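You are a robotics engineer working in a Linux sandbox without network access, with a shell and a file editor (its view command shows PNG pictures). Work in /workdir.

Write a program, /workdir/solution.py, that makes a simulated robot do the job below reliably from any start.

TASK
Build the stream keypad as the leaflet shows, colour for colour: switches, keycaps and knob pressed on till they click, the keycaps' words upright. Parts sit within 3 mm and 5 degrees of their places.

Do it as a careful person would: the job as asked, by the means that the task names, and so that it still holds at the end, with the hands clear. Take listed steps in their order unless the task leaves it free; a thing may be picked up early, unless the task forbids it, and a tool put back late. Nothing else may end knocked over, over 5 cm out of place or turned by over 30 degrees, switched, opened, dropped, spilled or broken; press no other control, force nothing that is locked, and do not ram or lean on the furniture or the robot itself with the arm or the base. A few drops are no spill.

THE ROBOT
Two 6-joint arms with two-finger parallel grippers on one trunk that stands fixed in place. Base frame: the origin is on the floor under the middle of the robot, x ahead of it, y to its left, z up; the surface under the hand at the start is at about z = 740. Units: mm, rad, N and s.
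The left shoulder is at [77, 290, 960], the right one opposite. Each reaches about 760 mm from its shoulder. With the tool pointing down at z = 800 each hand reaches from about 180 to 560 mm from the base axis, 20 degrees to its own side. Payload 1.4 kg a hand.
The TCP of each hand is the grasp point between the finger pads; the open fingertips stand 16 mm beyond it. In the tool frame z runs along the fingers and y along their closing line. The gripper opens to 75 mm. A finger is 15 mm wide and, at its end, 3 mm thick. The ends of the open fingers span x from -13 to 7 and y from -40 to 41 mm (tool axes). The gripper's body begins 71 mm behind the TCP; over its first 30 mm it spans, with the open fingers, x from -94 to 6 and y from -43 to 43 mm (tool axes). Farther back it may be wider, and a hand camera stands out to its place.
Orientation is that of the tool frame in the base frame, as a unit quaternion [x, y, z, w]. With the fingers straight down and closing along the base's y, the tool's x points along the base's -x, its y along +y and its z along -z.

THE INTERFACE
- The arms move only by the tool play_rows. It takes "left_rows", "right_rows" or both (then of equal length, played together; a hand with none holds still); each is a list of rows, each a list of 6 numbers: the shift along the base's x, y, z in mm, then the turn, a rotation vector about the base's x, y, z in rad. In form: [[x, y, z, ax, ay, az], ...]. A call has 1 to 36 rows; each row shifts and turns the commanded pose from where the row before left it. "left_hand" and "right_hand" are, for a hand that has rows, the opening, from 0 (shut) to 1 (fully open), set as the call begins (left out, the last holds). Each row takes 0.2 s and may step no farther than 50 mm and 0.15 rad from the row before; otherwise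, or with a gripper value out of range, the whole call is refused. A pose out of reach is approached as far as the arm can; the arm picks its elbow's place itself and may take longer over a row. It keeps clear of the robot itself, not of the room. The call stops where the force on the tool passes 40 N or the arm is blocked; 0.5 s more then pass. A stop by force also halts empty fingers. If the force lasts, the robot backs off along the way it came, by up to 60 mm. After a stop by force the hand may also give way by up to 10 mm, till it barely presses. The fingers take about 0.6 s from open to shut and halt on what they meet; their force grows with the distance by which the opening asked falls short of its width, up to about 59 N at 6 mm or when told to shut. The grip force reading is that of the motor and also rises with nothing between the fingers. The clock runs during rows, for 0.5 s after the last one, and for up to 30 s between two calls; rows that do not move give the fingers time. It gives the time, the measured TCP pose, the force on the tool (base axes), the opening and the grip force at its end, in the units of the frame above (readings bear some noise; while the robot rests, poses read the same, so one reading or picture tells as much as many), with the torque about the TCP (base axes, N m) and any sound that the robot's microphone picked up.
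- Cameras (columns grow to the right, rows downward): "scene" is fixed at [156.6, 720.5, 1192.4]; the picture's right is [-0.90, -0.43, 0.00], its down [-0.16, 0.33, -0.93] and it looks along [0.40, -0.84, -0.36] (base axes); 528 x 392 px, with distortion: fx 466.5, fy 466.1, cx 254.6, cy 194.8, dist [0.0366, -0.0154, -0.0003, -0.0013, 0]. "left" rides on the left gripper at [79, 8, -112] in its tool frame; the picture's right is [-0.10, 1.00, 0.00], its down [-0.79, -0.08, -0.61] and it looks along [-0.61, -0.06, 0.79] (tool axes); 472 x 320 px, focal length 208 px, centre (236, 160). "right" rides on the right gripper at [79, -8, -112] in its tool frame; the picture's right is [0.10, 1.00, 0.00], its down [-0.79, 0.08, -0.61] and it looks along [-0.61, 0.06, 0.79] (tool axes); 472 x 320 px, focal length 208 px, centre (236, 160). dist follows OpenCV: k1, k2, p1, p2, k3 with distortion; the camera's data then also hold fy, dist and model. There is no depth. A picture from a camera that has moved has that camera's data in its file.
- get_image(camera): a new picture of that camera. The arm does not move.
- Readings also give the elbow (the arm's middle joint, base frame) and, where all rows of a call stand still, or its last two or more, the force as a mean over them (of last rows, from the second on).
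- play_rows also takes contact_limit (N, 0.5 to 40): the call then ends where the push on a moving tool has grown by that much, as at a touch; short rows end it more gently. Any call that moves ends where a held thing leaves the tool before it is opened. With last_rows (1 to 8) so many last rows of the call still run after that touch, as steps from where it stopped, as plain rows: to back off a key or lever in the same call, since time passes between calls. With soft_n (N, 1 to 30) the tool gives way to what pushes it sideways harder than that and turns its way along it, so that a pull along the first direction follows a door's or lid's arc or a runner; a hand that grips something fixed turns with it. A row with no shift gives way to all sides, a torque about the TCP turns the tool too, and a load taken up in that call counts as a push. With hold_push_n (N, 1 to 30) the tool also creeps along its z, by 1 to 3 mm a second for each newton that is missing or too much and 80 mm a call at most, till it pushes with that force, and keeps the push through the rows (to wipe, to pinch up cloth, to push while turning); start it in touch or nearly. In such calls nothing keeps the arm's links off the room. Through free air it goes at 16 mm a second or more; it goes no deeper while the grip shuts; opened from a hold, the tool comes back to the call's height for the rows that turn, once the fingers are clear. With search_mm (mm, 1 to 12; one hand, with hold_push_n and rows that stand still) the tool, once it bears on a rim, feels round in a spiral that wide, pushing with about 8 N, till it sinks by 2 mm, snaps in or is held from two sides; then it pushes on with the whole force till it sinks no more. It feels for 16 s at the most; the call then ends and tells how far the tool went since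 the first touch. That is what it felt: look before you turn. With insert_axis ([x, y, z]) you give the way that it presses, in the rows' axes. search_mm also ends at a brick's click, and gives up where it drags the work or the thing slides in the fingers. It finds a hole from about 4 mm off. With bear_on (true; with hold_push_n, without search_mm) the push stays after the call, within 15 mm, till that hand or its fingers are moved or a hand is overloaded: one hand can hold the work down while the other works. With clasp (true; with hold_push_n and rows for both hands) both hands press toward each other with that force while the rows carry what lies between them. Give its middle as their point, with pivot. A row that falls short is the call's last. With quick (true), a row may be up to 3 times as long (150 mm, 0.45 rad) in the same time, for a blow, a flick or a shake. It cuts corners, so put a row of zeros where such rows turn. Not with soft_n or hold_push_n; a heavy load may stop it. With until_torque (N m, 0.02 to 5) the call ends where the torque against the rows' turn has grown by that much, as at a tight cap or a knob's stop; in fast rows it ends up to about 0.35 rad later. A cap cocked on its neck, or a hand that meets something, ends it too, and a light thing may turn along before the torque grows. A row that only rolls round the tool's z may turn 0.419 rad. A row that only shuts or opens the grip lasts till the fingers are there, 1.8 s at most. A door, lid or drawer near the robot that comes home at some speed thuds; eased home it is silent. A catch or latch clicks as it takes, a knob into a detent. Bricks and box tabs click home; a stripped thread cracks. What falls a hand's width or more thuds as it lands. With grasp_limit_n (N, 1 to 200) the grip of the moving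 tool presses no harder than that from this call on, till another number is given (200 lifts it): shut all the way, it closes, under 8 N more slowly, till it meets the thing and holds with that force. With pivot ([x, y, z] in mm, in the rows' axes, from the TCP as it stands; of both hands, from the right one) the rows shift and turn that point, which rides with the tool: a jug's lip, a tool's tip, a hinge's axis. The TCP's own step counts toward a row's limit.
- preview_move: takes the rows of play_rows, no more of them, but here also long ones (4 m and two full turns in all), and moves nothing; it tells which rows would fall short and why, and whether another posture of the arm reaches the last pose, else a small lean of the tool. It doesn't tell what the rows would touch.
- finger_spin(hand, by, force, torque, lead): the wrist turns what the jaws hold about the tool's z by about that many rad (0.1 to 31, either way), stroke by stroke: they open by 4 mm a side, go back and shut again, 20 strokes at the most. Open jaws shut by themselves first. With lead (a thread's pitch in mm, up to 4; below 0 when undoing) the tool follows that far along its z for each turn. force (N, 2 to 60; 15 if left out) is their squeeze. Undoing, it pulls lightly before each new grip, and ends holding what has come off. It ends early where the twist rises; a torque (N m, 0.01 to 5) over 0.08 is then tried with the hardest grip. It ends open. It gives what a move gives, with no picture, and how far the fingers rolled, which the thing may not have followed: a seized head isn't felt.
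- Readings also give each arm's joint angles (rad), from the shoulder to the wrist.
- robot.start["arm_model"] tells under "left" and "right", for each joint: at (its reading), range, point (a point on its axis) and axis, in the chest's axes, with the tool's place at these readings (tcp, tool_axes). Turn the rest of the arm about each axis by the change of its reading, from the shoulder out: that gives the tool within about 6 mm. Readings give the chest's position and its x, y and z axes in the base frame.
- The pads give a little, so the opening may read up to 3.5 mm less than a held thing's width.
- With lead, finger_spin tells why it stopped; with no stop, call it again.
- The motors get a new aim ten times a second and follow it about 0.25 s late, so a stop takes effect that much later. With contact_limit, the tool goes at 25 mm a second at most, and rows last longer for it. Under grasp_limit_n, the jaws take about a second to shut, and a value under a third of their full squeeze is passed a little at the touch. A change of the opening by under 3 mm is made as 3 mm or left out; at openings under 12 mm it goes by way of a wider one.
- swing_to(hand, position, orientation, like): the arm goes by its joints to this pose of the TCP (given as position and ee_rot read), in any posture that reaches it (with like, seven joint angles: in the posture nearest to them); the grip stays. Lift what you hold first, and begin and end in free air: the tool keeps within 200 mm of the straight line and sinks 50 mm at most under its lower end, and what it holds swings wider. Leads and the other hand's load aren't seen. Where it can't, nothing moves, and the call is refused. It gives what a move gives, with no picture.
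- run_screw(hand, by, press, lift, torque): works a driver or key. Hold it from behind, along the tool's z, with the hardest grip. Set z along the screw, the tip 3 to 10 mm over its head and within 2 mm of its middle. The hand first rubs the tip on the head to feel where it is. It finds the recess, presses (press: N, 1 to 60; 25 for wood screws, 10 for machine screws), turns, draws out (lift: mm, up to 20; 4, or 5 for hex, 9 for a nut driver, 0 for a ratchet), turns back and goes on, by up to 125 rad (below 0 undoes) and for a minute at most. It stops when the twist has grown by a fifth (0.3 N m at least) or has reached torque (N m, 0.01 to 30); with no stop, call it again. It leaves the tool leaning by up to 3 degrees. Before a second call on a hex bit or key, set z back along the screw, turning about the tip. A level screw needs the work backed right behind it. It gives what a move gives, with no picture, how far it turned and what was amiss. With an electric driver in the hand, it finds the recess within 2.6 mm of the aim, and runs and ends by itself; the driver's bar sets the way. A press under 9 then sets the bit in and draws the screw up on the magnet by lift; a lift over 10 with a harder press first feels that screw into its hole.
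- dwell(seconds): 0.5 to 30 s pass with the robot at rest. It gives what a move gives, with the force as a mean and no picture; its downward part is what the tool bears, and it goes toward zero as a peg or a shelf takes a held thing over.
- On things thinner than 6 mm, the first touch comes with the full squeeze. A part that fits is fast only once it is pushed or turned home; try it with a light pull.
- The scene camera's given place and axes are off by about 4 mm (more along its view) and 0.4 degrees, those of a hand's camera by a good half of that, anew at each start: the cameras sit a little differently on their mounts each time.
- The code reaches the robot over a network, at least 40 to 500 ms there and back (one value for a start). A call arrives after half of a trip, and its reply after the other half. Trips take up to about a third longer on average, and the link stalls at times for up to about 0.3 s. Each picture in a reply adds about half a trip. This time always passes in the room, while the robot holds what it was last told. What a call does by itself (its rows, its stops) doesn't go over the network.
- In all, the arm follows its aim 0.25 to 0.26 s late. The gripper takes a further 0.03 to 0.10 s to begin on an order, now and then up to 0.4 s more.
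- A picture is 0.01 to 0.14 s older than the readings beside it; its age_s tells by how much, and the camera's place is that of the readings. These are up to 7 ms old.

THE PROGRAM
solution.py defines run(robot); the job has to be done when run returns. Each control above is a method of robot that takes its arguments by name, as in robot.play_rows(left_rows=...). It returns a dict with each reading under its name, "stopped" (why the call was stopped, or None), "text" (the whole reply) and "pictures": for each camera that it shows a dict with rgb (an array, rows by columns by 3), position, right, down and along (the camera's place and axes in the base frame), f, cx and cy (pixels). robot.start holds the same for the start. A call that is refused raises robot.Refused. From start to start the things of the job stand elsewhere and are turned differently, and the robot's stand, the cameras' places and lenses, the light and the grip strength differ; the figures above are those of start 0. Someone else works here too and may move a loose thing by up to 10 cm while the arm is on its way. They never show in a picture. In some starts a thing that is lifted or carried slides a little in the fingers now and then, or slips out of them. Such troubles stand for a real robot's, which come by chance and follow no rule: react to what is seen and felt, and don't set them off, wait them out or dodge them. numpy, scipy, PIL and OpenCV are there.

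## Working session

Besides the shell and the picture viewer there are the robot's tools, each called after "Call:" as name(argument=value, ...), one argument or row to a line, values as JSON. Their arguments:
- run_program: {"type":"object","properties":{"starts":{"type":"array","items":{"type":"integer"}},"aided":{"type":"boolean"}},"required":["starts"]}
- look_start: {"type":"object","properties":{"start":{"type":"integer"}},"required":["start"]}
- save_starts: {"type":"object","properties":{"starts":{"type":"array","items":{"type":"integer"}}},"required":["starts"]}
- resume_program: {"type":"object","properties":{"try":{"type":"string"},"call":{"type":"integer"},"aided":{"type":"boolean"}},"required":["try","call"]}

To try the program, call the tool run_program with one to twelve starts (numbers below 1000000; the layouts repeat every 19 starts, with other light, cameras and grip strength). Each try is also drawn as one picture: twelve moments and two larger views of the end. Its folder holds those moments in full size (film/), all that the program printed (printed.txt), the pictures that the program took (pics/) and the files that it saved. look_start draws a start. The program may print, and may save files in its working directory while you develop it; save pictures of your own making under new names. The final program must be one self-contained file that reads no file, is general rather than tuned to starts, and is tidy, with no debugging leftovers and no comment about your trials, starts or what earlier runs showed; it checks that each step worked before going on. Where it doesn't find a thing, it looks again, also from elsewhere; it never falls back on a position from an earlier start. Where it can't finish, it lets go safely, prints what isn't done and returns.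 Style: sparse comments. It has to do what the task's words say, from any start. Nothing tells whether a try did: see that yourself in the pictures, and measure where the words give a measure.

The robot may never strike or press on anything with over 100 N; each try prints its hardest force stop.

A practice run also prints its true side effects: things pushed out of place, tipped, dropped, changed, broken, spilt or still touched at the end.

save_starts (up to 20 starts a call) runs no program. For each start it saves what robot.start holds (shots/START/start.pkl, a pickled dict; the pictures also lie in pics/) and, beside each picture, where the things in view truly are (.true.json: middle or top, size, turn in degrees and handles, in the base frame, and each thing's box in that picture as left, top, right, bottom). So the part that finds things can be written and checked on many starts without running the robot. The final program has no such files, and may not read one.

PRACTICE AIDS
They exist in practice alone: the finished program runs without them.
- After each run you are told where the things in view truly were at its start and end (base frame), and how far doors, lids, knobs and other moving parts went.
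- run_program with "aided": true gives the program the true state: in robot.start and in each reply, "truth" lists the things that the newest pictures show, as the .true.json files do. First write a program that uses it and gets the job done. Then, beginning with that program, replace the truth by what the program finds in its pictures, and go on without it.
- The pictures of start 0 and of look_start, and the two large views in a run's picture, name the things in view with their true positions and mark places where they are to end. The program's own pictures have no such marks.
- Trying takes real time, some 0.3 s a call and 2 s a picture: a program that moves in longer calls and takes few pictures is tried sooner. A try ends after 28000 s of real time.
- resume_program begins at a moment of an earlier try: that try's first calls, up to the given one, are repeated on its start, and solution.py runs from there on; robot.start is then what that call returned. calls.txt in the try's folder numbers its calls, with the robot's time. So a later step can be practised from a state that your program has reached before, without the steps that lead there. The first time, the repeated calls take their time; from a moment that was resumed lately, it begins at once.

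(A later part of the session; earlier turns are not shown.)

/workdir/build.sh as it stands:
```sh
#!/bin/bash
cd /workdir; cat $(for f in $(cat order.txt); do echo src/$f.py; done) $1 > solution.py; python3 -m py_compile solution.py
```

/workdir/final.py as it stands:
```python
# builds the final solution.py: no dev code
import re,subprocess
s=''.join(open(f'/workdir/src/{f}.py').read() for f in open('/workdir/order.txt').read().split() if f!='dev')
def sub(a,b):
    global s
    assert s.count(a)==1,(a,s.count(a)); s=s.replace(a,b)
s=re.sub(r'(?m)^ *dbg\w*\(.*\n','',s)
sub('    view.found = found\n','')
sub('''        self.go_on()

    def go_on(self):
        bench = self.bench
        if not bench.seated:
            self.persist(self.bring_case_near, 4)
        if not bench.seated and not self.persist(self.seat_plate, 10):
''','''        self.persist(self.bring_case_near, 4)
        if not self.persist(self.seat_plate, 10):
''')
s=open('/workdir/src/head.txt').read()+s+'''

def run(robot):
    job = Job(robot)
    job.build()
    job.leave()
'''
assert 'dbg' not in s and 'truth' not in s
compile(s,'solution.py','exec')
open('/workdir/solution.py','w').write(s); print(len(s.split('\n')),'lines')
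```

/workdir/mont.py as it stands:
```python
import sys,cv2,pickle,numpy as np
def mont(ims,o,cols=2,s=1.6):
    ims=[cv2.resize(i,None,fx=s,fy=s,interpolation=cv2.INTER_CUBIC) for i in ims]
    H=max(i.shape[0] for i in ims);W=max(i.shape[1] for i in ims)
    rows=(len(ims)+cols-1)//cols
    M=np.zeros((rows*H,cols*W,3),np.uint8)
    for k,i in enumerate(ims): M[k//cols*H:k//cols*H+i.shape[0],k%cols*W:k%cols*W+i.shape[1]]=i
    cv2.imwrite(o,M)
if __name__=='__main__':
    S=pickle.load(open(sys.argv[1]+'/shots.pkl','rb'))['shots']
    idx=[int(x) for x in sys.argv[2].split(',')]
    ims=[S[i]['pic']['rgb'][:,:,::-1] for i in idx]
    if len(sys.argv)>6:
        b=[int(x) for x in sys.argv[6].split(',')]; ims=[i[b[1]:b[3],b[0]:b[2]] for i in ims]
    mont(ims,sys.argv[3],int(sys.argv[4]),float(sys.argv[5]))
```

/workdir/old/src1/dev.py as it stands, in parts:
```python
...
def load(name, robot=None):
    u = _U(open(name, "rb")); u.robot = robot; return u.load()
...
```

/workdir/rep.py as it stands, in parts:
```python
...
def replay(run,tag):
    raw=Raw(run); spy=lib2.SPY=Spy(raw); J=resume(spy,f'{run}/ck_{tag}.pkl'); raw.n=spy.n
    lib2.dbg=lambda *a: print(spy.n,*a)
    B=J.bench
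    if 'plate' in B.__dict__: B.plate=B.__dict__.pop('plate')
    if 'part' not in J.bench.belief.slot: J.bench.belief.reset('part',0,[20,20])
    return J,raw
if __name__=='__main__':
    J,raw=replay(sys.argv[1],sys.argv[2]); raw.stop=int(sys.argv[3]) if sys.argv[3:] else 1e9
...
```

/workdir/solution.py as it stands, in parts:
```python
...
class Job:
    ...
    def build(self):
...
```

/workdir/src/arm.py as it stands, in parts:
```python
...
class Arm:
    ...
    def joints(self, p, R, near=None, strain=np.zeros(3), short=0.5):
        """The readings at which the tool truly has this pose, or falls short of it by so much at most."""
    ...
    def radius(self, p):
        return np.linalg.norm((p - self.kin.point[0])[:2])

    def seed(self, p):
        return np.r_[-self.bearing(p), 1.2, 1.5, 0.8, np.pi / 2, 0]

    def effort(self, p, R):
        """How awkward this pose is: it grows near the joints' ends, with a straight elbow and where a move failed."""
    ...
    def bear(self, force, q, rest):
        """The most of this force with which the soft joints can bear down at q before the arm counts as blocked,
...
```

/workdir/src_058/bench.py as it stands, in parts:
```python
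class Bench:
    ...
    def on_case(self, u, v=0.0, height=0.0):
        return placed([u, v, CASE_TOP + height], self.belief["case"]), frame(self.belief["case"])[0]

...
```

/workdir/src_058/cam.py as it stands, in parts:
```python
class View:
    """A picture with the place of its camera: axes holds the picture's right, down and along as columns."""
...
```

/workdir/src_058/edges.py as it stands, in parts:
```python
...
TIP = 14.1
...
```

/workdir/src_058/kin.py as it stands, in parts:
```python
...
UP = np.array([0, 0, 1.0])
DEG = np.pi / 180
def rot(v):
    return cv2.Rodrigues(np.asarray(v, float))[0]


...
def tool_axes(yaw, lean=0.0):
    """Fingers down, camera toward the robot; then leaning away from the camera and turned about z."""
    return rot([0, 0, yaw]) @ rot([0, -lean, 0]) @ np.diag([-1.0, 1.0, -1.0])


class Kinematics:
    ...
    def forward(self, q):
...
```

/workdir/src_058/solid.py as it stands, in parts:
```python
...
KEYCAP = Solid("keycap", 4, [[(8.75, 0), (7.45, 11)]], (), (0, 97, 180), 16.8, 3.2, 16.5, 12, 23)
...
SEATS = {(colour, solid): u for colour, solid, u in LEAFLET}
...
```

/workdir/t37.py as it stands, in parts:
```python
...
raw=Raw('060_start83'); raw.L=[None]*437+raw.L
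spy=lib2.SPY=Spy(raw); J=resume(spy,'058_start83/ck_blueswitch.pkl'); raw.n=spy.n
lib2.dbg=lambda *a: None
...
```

View /tmp/b.png

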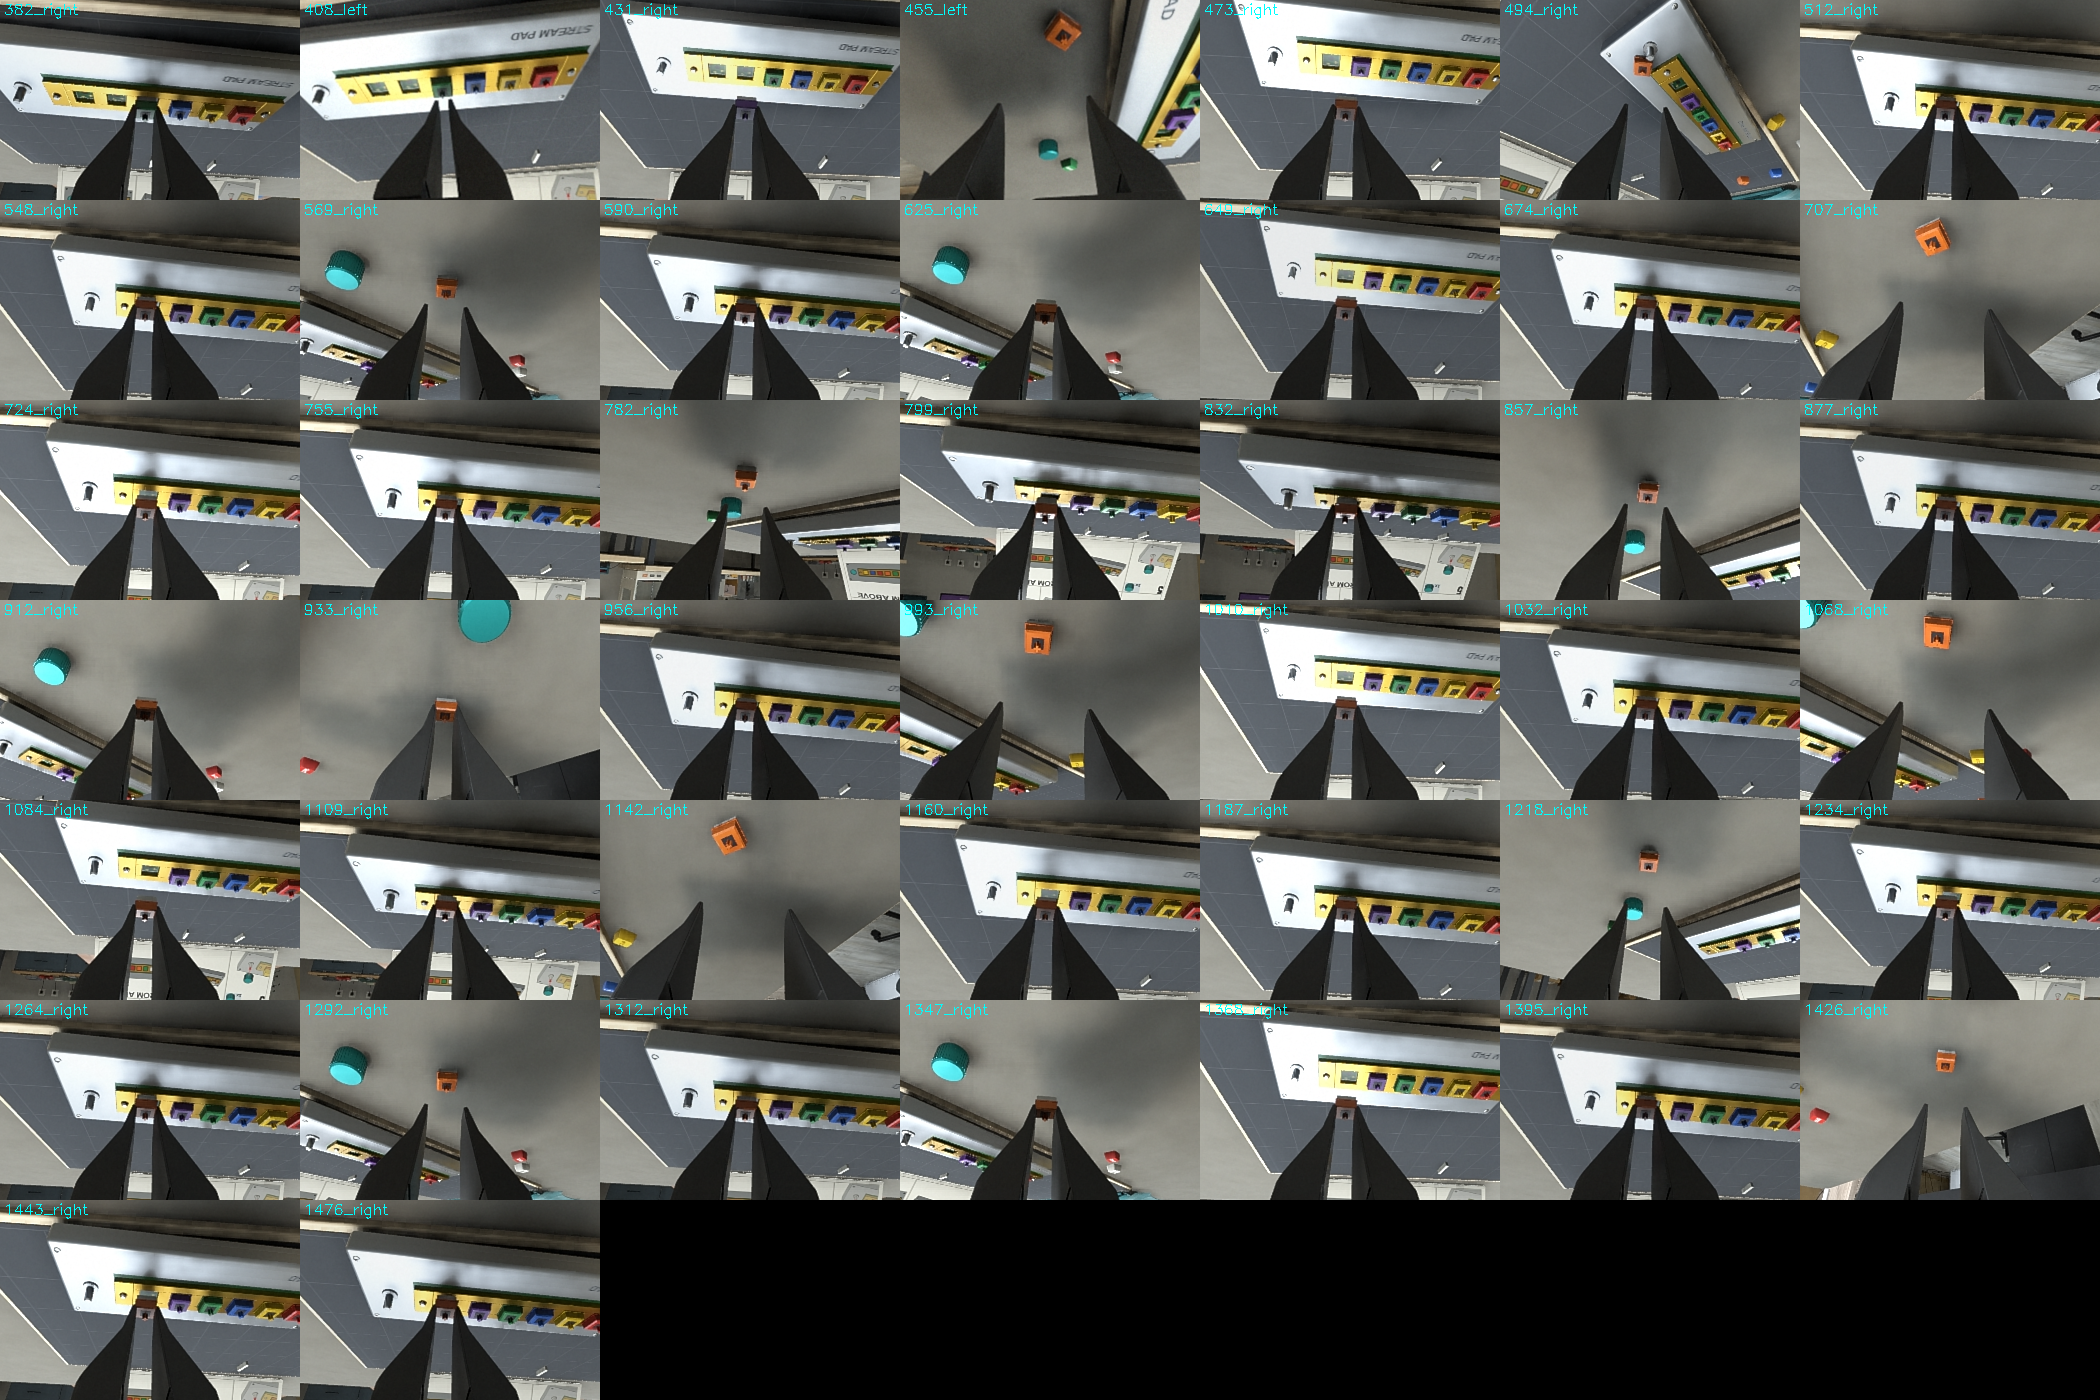

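View /tmp/a.png

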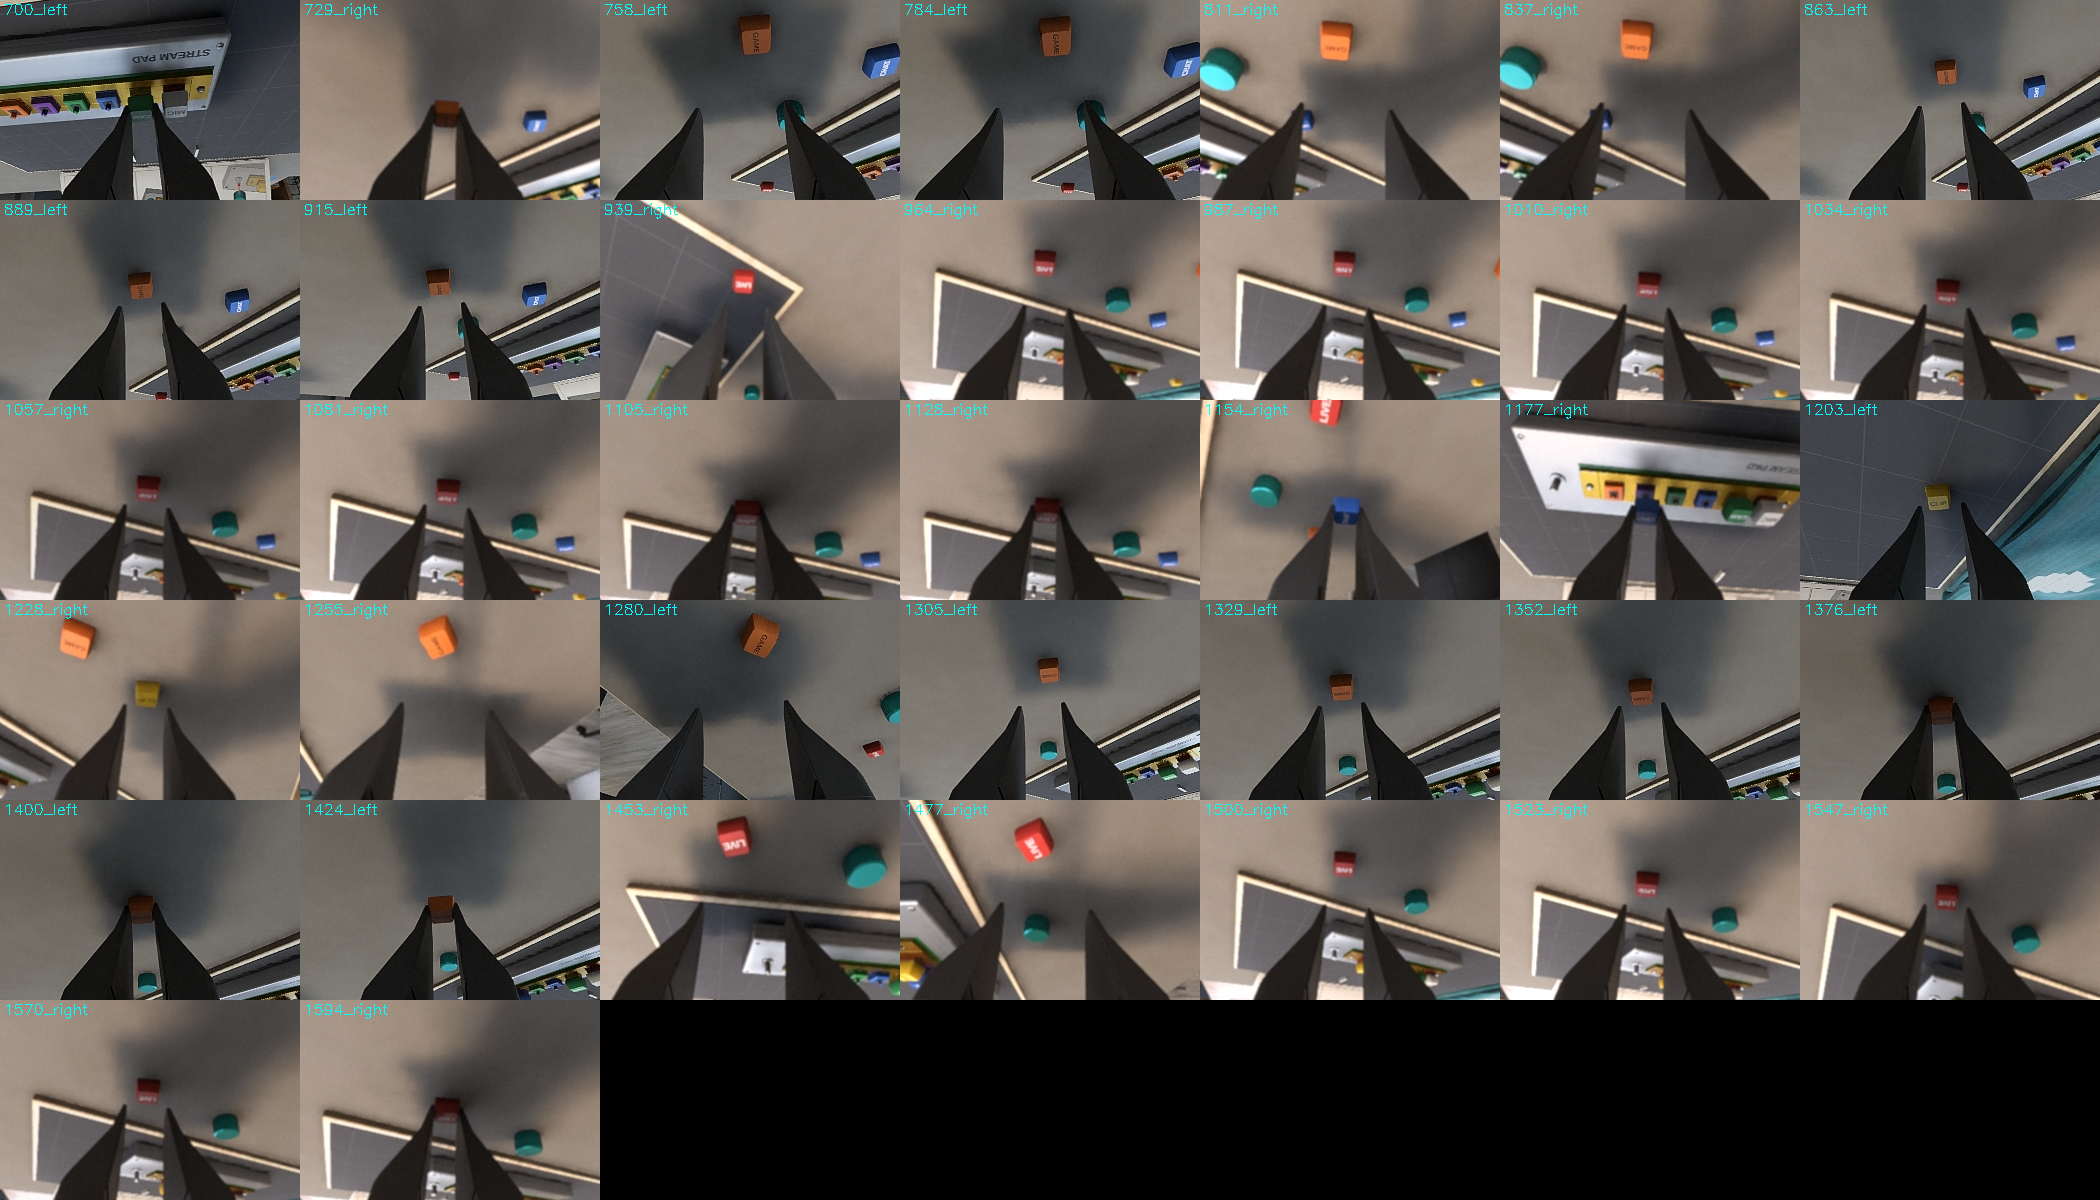

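```bash
cd /workdir && cat > t39.py <<'E'
from rep import *
J,raw=replay('058_start83','greenkeycap'); B=J.bench
def old(self, force, q, rest):
    here, _, Jc = self.kin.forward(q)
    for part, slant in product(range(force, 0, -1), (0, 0.07, 0.14, 0.2)):
        aim = rest + part * np.array([slant, 0, -1]) @ Jc[:3] / self.STIFFNESS
        if np.linalg.norm(self.kin.forward(aim)[0] - here) < 130: return part
for colour in ('white','orange','red','yellow'):
    seat,axes=B.on_case(SEATS[colour,KEYCAP],0,12)
    for arm in B.arms:
        row=[]
        for lean in J.plan.LEANS[4:]:
            R=axes@rot(UP*np.pi/2)@tool_axes(0,lean); p=seat+UP*4-R[:,2]*TIP
            if arm.effort(p,R)<np.inf:
                q=arm.joints(p,R,arm.seed(p)); row.append('%.0f: %d/%d'%(lean/DEG,old(arm,40,q,q),arm.bear(40,q,q)[0]))
        print(colour,arm.name,'%.0f'%arm.radius(seat),row)
E
python t39.py; cat > seq2.py <<'E'
import sys,glob,cv2
from mont import mont
run,a,b,cols=sys.argv[1],*map(int,sys.argv[2:5])
fs=sorted(glob.glob(f'runs/{run}/pics/*.png'),key=lambda f:int(f.split('/')[-1].split('_')[0]))
ims=[]
for f in [f for f in fs if a<=int(f.split('/')[-1].split('_')[0])<=b]:
    im=cv2.resize(cv2.imread(f)[90:170,185:295],None,fx=3,fy=3,interpolation=cv2.INTER_CUBIC); cv2.putText(im,f.split('/')[-1][:-4],(3,14),0,0.5,(255,255,0),1); ims.append(im)
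mont(ims,'/tmp/a.png',cols,1); print(len(ims))
E
python seq2.py 062_start97 460 560 6
```

```text
white left 542 ['17: 32/30', '25: 30/31', '33: 26/31', '41: 22/28', '49: 20/24']
white right 587 ['33: 22/26', '41: 19/23', '49: 18/21']
orange left 565 ['25: 27/29', '33: 24/29', '41: 21/27', '49: 19/23']
orange right 559 ['25: 26/29', '33: 23/29', '41: 20/25', '49: 18/22']
red left 578 ['25: 26/28', '33: 23/28', '41: 21/26', '49: 19/23']
red right 546 ['17: 30/29', '25: 27/29', '33: 24/30', '41: 21/26', '49: 19/23']
yellow left 606 ['33: 22/26', '41: 20/24', '49: 18/21']
yellow right 523 ['17: 32/31', '25: 29/31', '33: 25/31', '41: 22/27', '49: 19/24']
29
```

View /tmp/a.png

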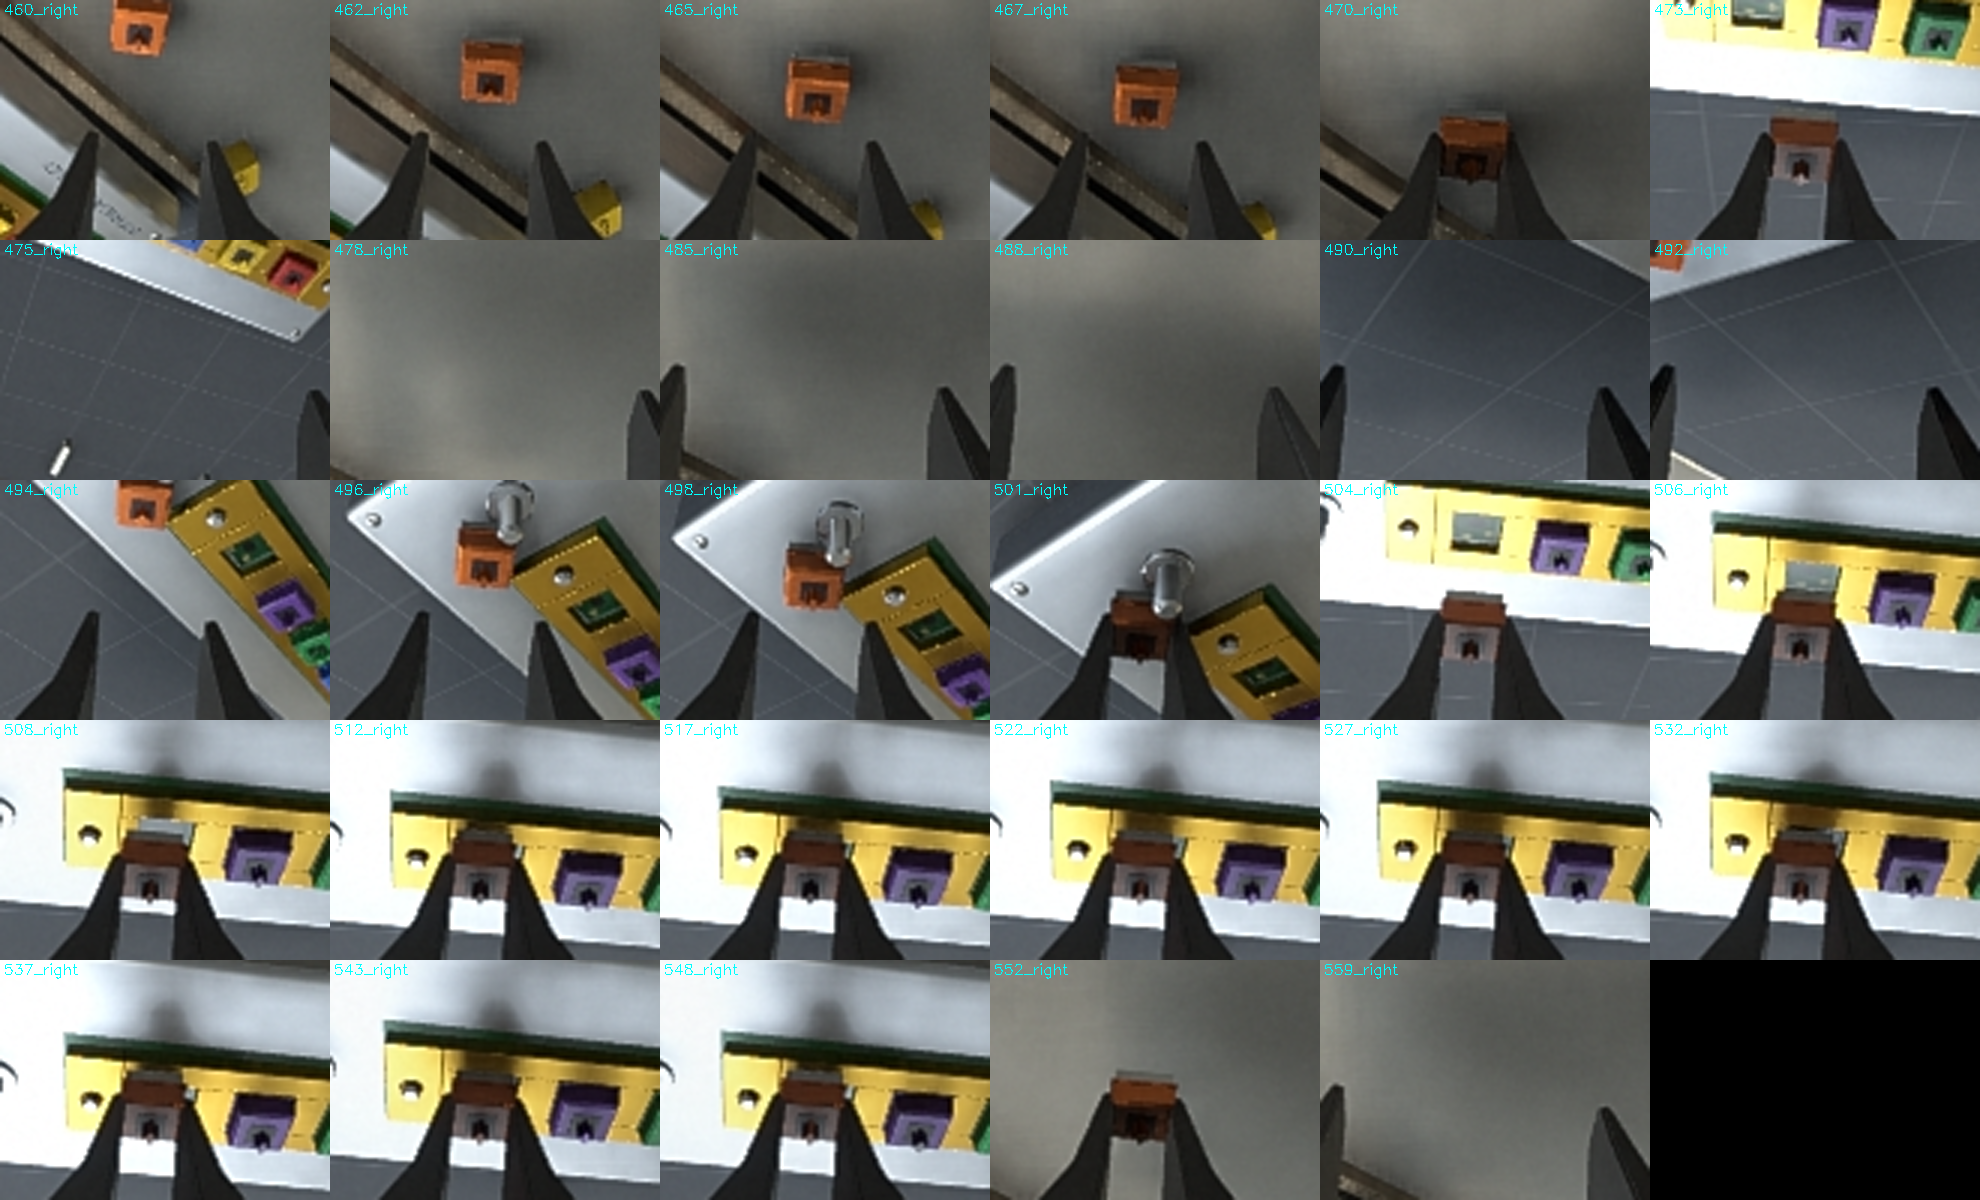

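```bash
cd /workdir && cp solution.py solution_062.py && cat > m3.py <<'E'
def main(robot):
    job = Job(robot)
    mount = job.mount
    def limited(colour, solid):
        if robot.n > 640: raise SystemExit
        return mount(colour, solid)
    job.mount = limited
    job.build()
E
./build.sh m3.py
```

```text
(no output)
```

Call:
run_program(
  starts=[97],
  aided=true,
)

```text
start 97: the program ran to its end; ended at 36 s after 22 calls; force stops 0; side effects: none; picture: runs/063_start97/film.png
truly, at the start (base frame, mm): keypad case middle [627.0, 80.0, 766.0], turned -90.0 degrees; switch plate middle [717.0, 80.0, 759.0], turned -90.0 degrees; keypad switch middle [596.0, -167.0, 757.0], turned 50.0 degrees; stream keycap middle [428.0, 200.0, 745.0], turned -163.0 degrees; keypad switch middle [358.0, 62.0, 748.0], turned -147.0 degrees; stream keycap middle [418.0, -156.0, 745.0], turned -62.0 degrees; keypad switch middle [548.0, 308.0, 757.0], turned -30.0 degrees; stream keycap middle [550.0, 269.0, 754.0], turned 46.0 degrees; keypad switch middle [610.0, -124.0, 757.0], turned -152.0 degrees; stream keycap middle [608.0, -71.0, 754.0], turned -9.0 degrees; keypad switch middle [516.0, 78.0, 757.0], turned 0.0 degrees; stream keycap middle [489.0, 268.0, 754.0], turned -26.0 degrees; keypad switch middle [434.0, 39.0, 748.0], turned -45.0 degrees; stream keycap middle [453.0, 108.0, 751.0], turned -119.0 degrees; volume knob middle [492.0, -145.0, 757.0], turned 112.0 degrees; keypad work board middle [622.0, 80.0, 748.0], turned -90.0 degrees
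truly, at the end (base frame, mm): keypad case middle [627.0, 80.0, 766.0], turned -90.0 degrees; switch plate middle [717.0, 80.0, 759.0], turned -90.0 degrees; stream keycap middle [428.0, 200.0, 745.0], turned -163.0 degrees; keypad switch middle [358.0, 62.0, 748.0], turned -147.0 degrees; stream keycap middle [418.0, -156.0, 745.0], turned -62.0 degrees; keypad switch middle [548.0, 308.0, 757.0], turned -30.0 degrees; stream keycap middle [550.0, 269.0, 754.0], turned 46.0 degrees; stream keycap middle [489.0, 268.0, 754.0], turned -26.0 degrees; keypad switch middle [434.0, 39.0, 748.0], turned -45.0 degrees; stream keycap middle [453.0, 108.0, 751.0], turned -119.0 degrees; volume knob middle [492.0, -145.0, 757.0], turned 112.0 degrees
```

```bash
cd /workdir && python final.py; d=$(ls -d runs/* | tail -1); echo $d; grep -E "touch|MOUNTED|TROUBLE|refit|CKPT|hold |pressed" $d/out.txt | cut -c1-210
```

```text
2089 lines
runs/063_start97
    _P(open("ck_%s.pkl" % tag, "wb")).dump(dict(J=J, n=r.n, truth=r.truth, shift=r.shift, known=r.known)); dbg("CKPT", tag, r.n, "cpu %.0f" % time.process_time())
```

```bash
cd /workdir && cat > m3.py <<'E'
_mount = Job.mount
def limited(self, colour, solid):
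    if SPY.n > 640: raise SystemExit
    return _mount(self, colour, solid)
Job.mount = limited
def main(robot):
    Job(robot).build()
E
./build.sh m3.py
```

```text
(no output)
```

Call:
run_program(
  starts=[97],
  aided=true,
)

```text
start 97: the program ran to its end; ended at 1529 s after 642 calls; force stops 0; side effects: none; picture: runs/064_start97/film.png
truly, at the start (base frame, mm): keypad case middle [627.0, 80.0, 766.0], turned -90.0 degrees; switch plate middle [717.0, 80.0, 759.0], turned -90.0 degrees; keypad switch middle [596.0, -167.0, 757.0], turned 50.0 degrees; stream keycap middle [428.0, 200.0, 745.0], turned -163.0 degrees; keypad switch middle [358.0, 62.0, 748.0], turned -147.0 degrees; stream keycap middle [418.0, -156.0, 745.0], turned -62.0 degrees; keypad switch middle [548.0, 308.0, 757.0], turned -30.0 degrees; stream keycap middle [550.0, 269.0, 754.0], turned 46.0 degrees; keypad switch middle [610.0, -124.0, 757.0], turned -152.0 degrees; stream keycap middle [608.0, -71.0, 754.0], turned -9.0 degrees; keypad switch middle [516.0, 78.0, 757.0], turned 0.0 degrees; stream keycap middle [489.0, 268.0, 754.0], turned -26.0 degrees; keypad switch middle [434.0, 39.0, 748.0], turned -45.0 degrees; stream keycap middle [453.0, 108.0, 751.0], turned -119.0 degrees; volume knob middle [492.0, -145.0, 757.0], turned 112.0 degrees; keypad work board middle [622.0, 80.0, 748.0], turned -90.0 degrees
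truly, at the end (base frame, mm): keypad case middle [523.0, 9.0, 766.0], turned -92.0 degrees; switch plate middle [524.0, 26.0, 771.0], turned -92.0 degrees; keypad switch middle [526.0, 86.0, 777.0], turned 88.0 degrees; stream keycap middle [526.0, 86.0, 787.0], turned -93.0 degrees; keypad switch middle [525.0, 62.0, 777.0], turned -92.0 degrees; stream keycap middle [525.0, 62.0, 787.0], turned -93.0 degrees; keypad switch middle [524.0, 38.0, 777.0], turned -2.0 degrees; stream keycap middle [524.0, 38.0, 787.0], turned -92.0 degrees; keypad switch middle [524.0, 14.0, 777.0], turned 179.0 degrees; stream keycap middle [524.0, 14.0, 787.0], turned -92.0 degrees; keypad switch middle [523.0, -10.0, 777.0], turned -93.0 degrees; stream keycap middle [489.0, 268.0, 754.0], turned -26.0 degrees; keypad switch middle [522.0, -34.0, 777.0], turned -93.0 degrees; stream keycap middle [450.0, 108.0, 750.0], turned -119.0 degrees; volume knob middle [401.0, -100.0, 748.0], turned 115.0 degrees; keypad work board middle [622.0, 79.0, 748.0], turned -90.0 degrees
Trying again: the red switch is no longer where it was
```

```bash
cd /workdir && python final.py; d=$(ls -d runs/* | tail -1); echo $d; grep -E "touch|MOUNTED|TROUBLE|refit|CKPT|hold |pressed" $d/out.txt | grep -v " plan " | cut -c1-190
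```

```text
2089 lines
runs/064_start97
22 CKPT start 22 cpu 15
36   hold [ 7.1  0.  18.2] planned [ 7.  -0.  17.5] turn [-0.   0.   0.2] {'board': (62, 57), 'case': (0, 0)}
61   hold [ 1.5  0.  20.9] planned [ 2.   0.  22.1] turn [ 0.1 -0.1 -0. ] {'board': (162, 160), 'case': (19, 13)}
83   hold [ 1.8  0.5 20.4] planned [ 3.5  0.  21.1] turn [ 0. -0. -0.] {'board': (113, 113), 'case': (0, 0)}
129 CKPT near 129 cpu 43
144   refit {'board': (110, 24), 'case': (0, 0)}
144   refitted {'board': (109, 103), 'case': (0, 0)}
179 CKPT plate 179 cpu 50
198   hold [10.5 -0.1 19.7] planned [ 8.2  0.  20.4] turn [-0.1  0.5  0.3] {'board': (123, 94), 'case': (11, 0)}
213 TROUBLE the red switch is no longer where it was ['    self.come_down(arm, lambda: hold.tool(part.p, part.R), [24, 18], lambda view: self.scout.track(part, view), opening)', '    raise T
235   hold [ 4.   0.  21.9] planned [ 3.9 -0.  22.3] turn [ 0.   0.1 -0. ] {'board': (43, 38), 'case': (105, 89)}
247   touch [0. 0.] [-0.2 -1.   1.1] [-2.4  0.8  8.4] 13.3 {'board': (256, 245), 'case': (178, 168)} TRUE du -1 dv 0 h 1 yaw 179 tilt 1 []
251   pressed [ 2.5 -1.2  1.9] TRUE du 0 dv 0 h 0 yaw -180 tilt 1
254 MOUNTED red switch ['snap'] TRUE du 0 dv 0 h 0 yaw -180 tilt 0
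254 CKPT redswitch 254 cpu 67
269   hold [ 3.7  0.3 21.6] planned [ 3.9 -0.  22.3] turn [-0.2  0.2 -0.2] {'board': (23, 20), 'case': (64, 39)}
281   touch [-0.1 -0.5] [-0.5 -0.8  1.1] [-3.9  1.2  7.6] 14.2 {'board': (247, 227), 'case': (174, 153)} TRUE du -1 dv 0 h 1 yaw -1 tilt 0 []
285   pressed [ 2.  -1.3  4. ] TRUE du 0 dv 0 h 2 yaw 0 tilt 1
302 MOUNTED yellow switch ['snap'] TRUE du 0 dv 0 h 0 yaw 0 tilt 0
302 CKPT yellowswitch 302 cpu 73
315   hold [ 5.3  0.3 22.4] planned [ 3.9 -0.  22.3] turn [0.2 0.3 0. ] {'board': (126, 108), 'case': (25, 16)}
325   touch [-0.2 -0.6] [-0.5 -1.1  1.6] [ 0.1 -0.2  8.7] 13.0 {'board': (248, 209), 'case': (171, 149)} TRUE du 0 dv -0 h 1 yaw 89 tilt 1 []
328   pressed [ 1.3 -1.8  1.2] TRUE du 0 dv -0 h 0 yaw 90 tilt 0
331 MOUNTED blue switch ['snap'] TRUE du 0 dv -0 h 0 yaw 90 tilt 0
331 CKPT blueswitch 331 cpu 78
350   hold [ 7.9  0.  22.2] planned [ 5.9 -0.  22.1] turn [-0.2  0.4 -0. ] {'board': (191, 175), 'case': (74, 65)}
362   touch [0. 0.] [ 0.2 -0.9  1.3] [-3.1 -1.5  8.4] 13.0 {'board': (320, 261), 'case': (159, 132)} TRUE du 0 dv 1 h 1 yaw -90 tilt 0 []
366   pressed [-1.5 -1.6  3.8] TRUE du 1 dv -0 h 1 yaw -91 tilt 1
380 MOUNTED green switch ['snap'] TRUE du 1 dv -0 h 0 yaw -89 tilt 0
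380 CKPT greenswitch 380 cpu 86
395   hold [ 7.4  0.1 21.6] planned [ 5.9 -0.  22.1] turn [0.1 0.1 0.1] {'board': (19, 16), 'case': (88, 52)}
405   touch [ 0.1 -0.4] [0.3 0.2 0.5] [-0.8 -0.2  7.9] 13.3 {'board': (309, 273), 'case': (142, 108)} TRUE du 1 dv -0 h 1 yaw 0 tilt 0 []
409   pressed [-1.3  0.   0.5] TRUE du 1 dv -0 h 0 yaw -1 tilt 0
412 MOUNTED purple switch ['snap'] TRUE du 1 dv -0 h 0 yaw -1 tilt 0
412 CKPT purpleswitch 412 cpu 90
433   hold [ 4.8  0.1 23.7] planned [ 3.9  0.  22.3] turn [-0.3  0.2 -0.2] {'board': (46, 44), 'case': (70, 64)}
445   touch [ 0.2 -0.2] [-0.  -0.3  0.5] [0.4 0.5 8.7] 13.0 {'board': (218, 207), 'case': (134, 97)} TRUE du 1 dv -0 h 1 yaw 0 tilt 0 []
449   pressed [-2.3 -0.5  1.7] TRUE du 1 dv -0 h 0 yaw -1 tilt 1
452 MOUNTED orange switch ['snap'] TRUE du 1 dv -0 h 0 yaw -1 tilt 0
452 CKPT orangeswitch 452 cpu 101
468   hold [ 1.6  0.2 18.3] planned [ 2.7  0.  18.4] turn [ 0.1 -0.   0.1] {'board': (101, 92), 'case': (0, 0)}
482   touch [0. 0.] [-0.1  0.2 13.5] [-2.7  0.3  7.7] 16.8 {'board': (290, 272), 'case': (122, 108)} TRUE du 0 dv 1 h 13 yaw -2 tilt 0 []
485   pressed [ 1.4 -0.3 12.9] TRUE du 0 dv 0 h 12 yaw -2 tilt 0
488 MOUNTED white keycap ['snap'] TRUE du 0 dv 0 h 12 yaw -1 tilt 0
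488 CKPT whitekeycap 488 cpu 105
504   hold [ 2.4 -0.1 17.6] planned [ 2.7 -0.  18.4] turn [-0.1  0.2  0.2] {'board': (45, 40), 'case': (53, 44)}
529   hold [ 3.  -0.  18.8] planned [ 2.7  0.  18.4] turn [-0.   0.3 -0.1] {'board': (27, 25), 'case': (39, 36)}
541   touch [-0.1  0.1] [ 0.   1.1 12.1] [-0.2 -0.6  8.5] 16.8 {'board': (276, 255), 'case': (130, 107)} TRUE du 0 dv 0 h 13 yaw -1 tilt 0 []
544   pressed [ 1.1  0.8 11.9] TRUE du 0 dv 0 h 12 yaw -1 tilt 1
547 MOUNTED green keycap ['snap'] TRUE du 0 dv 0 h 12 yaw -1 tilt 0
547 CKPT greenkeycap 547 cpu 116
562   hold [ 1.4 -0.3 18.2] planned [ 1.3  0.  18.1] turn [0.1 0.  0.3] {'board': (123, 123), 'case': (0, 0)}
586   hold [ 2.7 -0.  18.9] planned [ 2.7  0.  18.4] turn [-0.   0.2 -0.1] {'board': (66, 56), 'case': (14, 12)}
598   touch [-0.   0.5] [-2.2 -2.  16.1] [-1.2  0.8  9.9] 16.5 {'board': (287, 270), 'case': (130, 84)} TRUE du -2 dv -2 h 17 yaw -1 tilt 0 []
603   touch [0.  0.5] [ 0.3  0.6 12.8] [ 0.3 -0.1  8.8] 16.5 {'board': (273, 251), 'case': (129, 93)} TRUE du 0 dv 1 h 13 yaw -1 tilt 0 []
607   pressed [ 1.8  0.2 13.5] TRUE du 0 dv -0 h 12 yaw 1 tilt 1
610 MOUNTED orange keycap ['snap'] TRUE du 0 dv -0 h 12 yaw 0 tilt 0
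610 CKPT orangekeycap 610 cpu 126
623   hold [ 3.8  0.3 18. ] planned [ 4.2  0.  18.4] turn [-0.1  0.1 -0.6] {'board': (115, 95), 'case': (8, 1)}
635   touch [0.  0.5] [ 0.1  0.4 13. ] [ 0.3 -1.   9.6] 16.8 {'board': (272, 223), 'case': (120, 88)} TRUE du 0 dv 1 h 13 yaw -1 tilt 0 []
639   pressed [ 1.7  0.3 14.5] TRUE du 1 dv -0 h 12 yaw -1 tilt 1
642 MOUNTED red keycap ['snap'] TRUE du 0 dv 1 h 12 yaw 0 tilt 0
642 CKPT redkeycap 642 cpu 131
```

```bash
cd /workdir && cat > t40.py <<'E'
from rep import *
import copy
J,raw=replay('064_start97','purpleswitch'); B=J.bench; arm=B.arms[1]; b=B.belief
S=pickle.load(open('shots/2/start.pkl','rb'))
def pic(f):
    d=json.load(open(f[:-4]+'.json')); d['rgb']=cv2.imread(f)[:,:,::-1].copy(); return d
D='runs/062_start97/pics/'
v0=View(pic(D+'000_right.png'))
# the nominal mount from the start picture of the logged run
p0,R0=arm.kin.forward(arm.kin.at)[:2]
m_at,m_ax=R0.T@(v0.at-p0),R0.T@v0.axes
print('mount',m_at,arm.mount_at)
def tool(f):
    v=View(pic(f)); R=v.axes@m_ax.T; return v,v.at-R@m_at,R
if __name__=='__main__':
  for f in sorted(glob.glob(D+'*right.png'),key=lambda f:int(f.split('/')[-1].split('_')[0])):
    n=int(f.split('/')[-1].split('_')[0])
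    if 420<=n<=700 or n>1480:
        v,p,R=tool(f); tip=p+R@[5.9,0,TIP]
        if tip[0]>495 and tip[2]<800: print(n,tip,R[:,2].round(2))
E
python t40.py | head -70
```

```text
mount [  80.2   -7.8 -113.4] [  81.7   -7.5 -112.6]
433 [513.2 -11.1 793.8] [ 0.3  0.  -1. ]
435 [516.1  -9.  791.2] [ 0.3  0.  -0.9]
438 [515.  -10.2 782.4] [ 0.3  0.  -1. ]
443 [502.3 -20.6 777.9] [ 0.2 -0.  -1. ]
490 [592.7 -48.8 772.7] [ 0.5  0.2 -0.9]
492 [579.8 -94.8 769.6] [ 0.4 -0.3 -0.9]
498 [511.5 -88.5 796.7] [ 0.2  0.2 -0.9]
501 [511.9 -87.6 778.7] [ 0.2  0.2 -0.9]
506 [495.8 -48.2 796.7] [ 0.3  0.  -1. ]
508 [496.5 -49.3 789.8] [ 0.3  0.  -1. ]
522 [496.7 -49.6 782.2] [ 0.3  0.  -1. ]
527 [497.4 -49.  782.6] [ 0.3  0.  -1. ]
532 [499.4 -49.3 782.4] [ 0.3  0.  -1. ]
543 [497.2 -47.9 782.5] [ 0.3  0.  -1. ]
580 [495.1 -49.2 787.2] [ 0.4 -0.  -0.9]
600 [496.2 -49.2 780.5] [ 0.4  0.  -0.9]
616 [497.7 -48.6 780.1] [ 0.4  0.  -0.9]
621 [495.7 -50.4 780.2] [ 0.4  0.  -0.9]
651 [497.3 -47.7 795.6] [ 0.3  0.  -0.9]
653 [497.5 -48.6 789.7] [ 0.3  0.  -1. ]
655 [496.7 -49.  790.5] [ 0.3  0.  -1. ]
658 [495.6 -49.7 783.3] [ 0.3  0.  -1. ]
663 [497.1 -49.1 782.9] [ 0.3 -0.  -1. ]
679 [498.2 -50.2 783.1] [ 0.3 -0.  -1. ]
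684 [497.  -47.7 783.1] [ 0.3  0.  -1. ]
694 [500.3 -48.4 783.1] [ 0.3  0.  -1. ]
1481 [500.1 -47.5 782.8] [ 0.4  0.  -0.9]
1509 [499.2 -48.1 795.7] [ 0.4  0.  -0.9]
1511 [498.6 -48.1 788.8] [ 0.4  0.  -0.9]
1513 [499.7 -48.6 790.6] [ 0.4  0.  -0.9]
1516 [498.5 -49.2 782.3] [ 0.4  0.  -0.9]
1521 [499.5 -47.7 782.8] [ 0.4  0.  -0.9]
1526 [497.1 -47.7 782.5] [ 0.4  0.  -0.9]
1531 [500.7 -49.  782.6] [ 0.4  0.  -0.9]
1536 [496.6 -49.2 782.4] [ 0.4  0.  -0.9]
1541 [498.7 -48.5 782.4] [ 0.4  0.  -0.9]
1546 [501.5 -48.4 782.4] [ 0.4  0.  -0.9]
1551 [497.7 -46.8 782.6] [ 0.4  0.  -0.9]
1579 [500.8 -48.7 795.9] [ 0.3  0.  -1. ]
1581 [500.5 -48.6 790.1] [ 0.3  0.  -0.9]
1584 [499.4 -49.4 783. ] [ 0.3  0.  -1. ]
1589 [498.6 -50.4 782.7] [ 0.3  0.  -1. ]
1594 [501.6 -48.3 782.6] [ 0.3  0.  -1. ]
1599 [500.4 -48.1 782.7] [ 0.3  0.  -1. ]
1604 [501.2 -49.1 782.6] [ 0.3  0.  -1. ]
1609 [503.3 -49.  782.3] [ 0.3  0.  -1. ]
1614 [498.9 -47.9 782.5] [ 0.3  0.  -1. ]
1619 [501.8 -49.9 782.5] [ 0.3  0.  -1. ]
1646 [497.3 -48.9 794.7] [ 0.3  0.  -1. ]
1648 [498.9 -48.2 789.6] [ 0.3  0.  -1. ]
1651 [498.7 -48.4 782.2] [ 0.3  0.  -1. ]
1662 [495.4 -49.1 782.2] [ 0.3  0.  -1. ]
1667 [496.9 -48.1 781.7] [ 0.3  0.  -1. ]
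1672 [497.9 -49.2 782.1] [ 0.3  0.  -1. ]
1677 [501.2 -48.3 782.1] [ 0.3  0.  -1. ]
1682 [499.  -49.6 781.8] [ 0.3  0.  -1. ]
1687 [498.1 -47.9 782.1] [ 0.3  0.  -1. ]
1930 [502.6 -92.5 796.3] [ 0.3  0.  -0.9]
1933 [502.1 -90.6 779.8] [ 0.3  0.  -1. ]
```

```bash
cd /workdir && cat > t41.py <<'E'
from t40 import *
ims=[]
for f in sorted(glob.glob(D+'*.png'),key=lambda f:int(f.split('/')[-1].split('_')[0])):
    n=int(f.split('/')[-1].split('_')[0])
    if 431<=n<=456 or n in (473,475):
        v,p,R=tool(f); print(f.split('/')[-1],p+R@[5.9,0,TIP],R[:,2].round(2))
        im=cv2.resize(cv2.imread(f)[:230],None,fx=1.3,fy=1.3); cv2.putText(im,f.split('/')[-1][:-4],(3,14),0,0.5,(255,255,0),1); ims.append(im)
mont(ims,'/tmp/a.png',3,1)
E
python t41.py; sed -n 415,450p runs/062_start97/calls.txt | tr '\n' ';'
```

```text
mount [  80.2   -7.8 -113.4] [  81.7   -7.5 -112.6]
431_right.png [514.8  -8.5 820.5] [ 0.3  0.  -1. ]
433_right.png [513.2 -11.1 793.8] [ 0.3  0.  -1. ]
435_right.png [516.1  -9.  791.2] [ 0.3  0.  -0.9]
438_right.png [515.  -10.2 782.4] [ 0.3  0.  -1. ]
443_right.png [502.3 -20.6 777.9] [ 0.2 -0.  -1. ]
451_left.png [587.8 250.5 771.7] [ 0.3  0.  -0.9]
453_left.png [557.4 228.2 770.9] [ 0.1 -0.3 -0.9]
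455_left.png [415.6  -1.  763.1] [-0.  -0.3 -0.9]
473_right.png [510.  -33.5 817.9] [ 0.3  0.  -1. ]
475_right.png [477.4   3.7 890.7] [ 0.3  0.1 -0.9]
415 992.7 s get_image;416 997.1 s play_rows;417 997.4 s get_image;418 1001.6 s play_rows;419 1003.4 s play_rows;420 1003.7 s get_image;421 1007.3 s play_rows;422 1011.9 s play_rows;423 1012.1 s get_image;424 1015.1 s play_rows;425 1015.4 s get_image;426 1019.8 s play_rows;427 1026.3 s play_rows;428 1026.5 s get_image;429 1030.5 s play_rows;430 1033.9 s play_rows;431 1036.0 s play_rows;432 1038.4 s play_rows;433 1039.4 s swing_to;434 1042.1 s play_rows;435 1042.4 s get_image;436 1047.8 s play_rows;437 1048.0 s get_image;438 1055.9 s play_rows;439 1056.2 s get_image;440 1061.8 s play_rows;441 1062.1 s get_image;442 1072.1 s play_rows;443 1072.3 s get_image;444 1076.0 s play_rows;445 1076.2 s get_image;446 1079.9 s play_rows;447 1080.1 s get_image;448 1083.8 s play_rows;449 1085.5 s play_rows;450 1085.8 s get_image;
```

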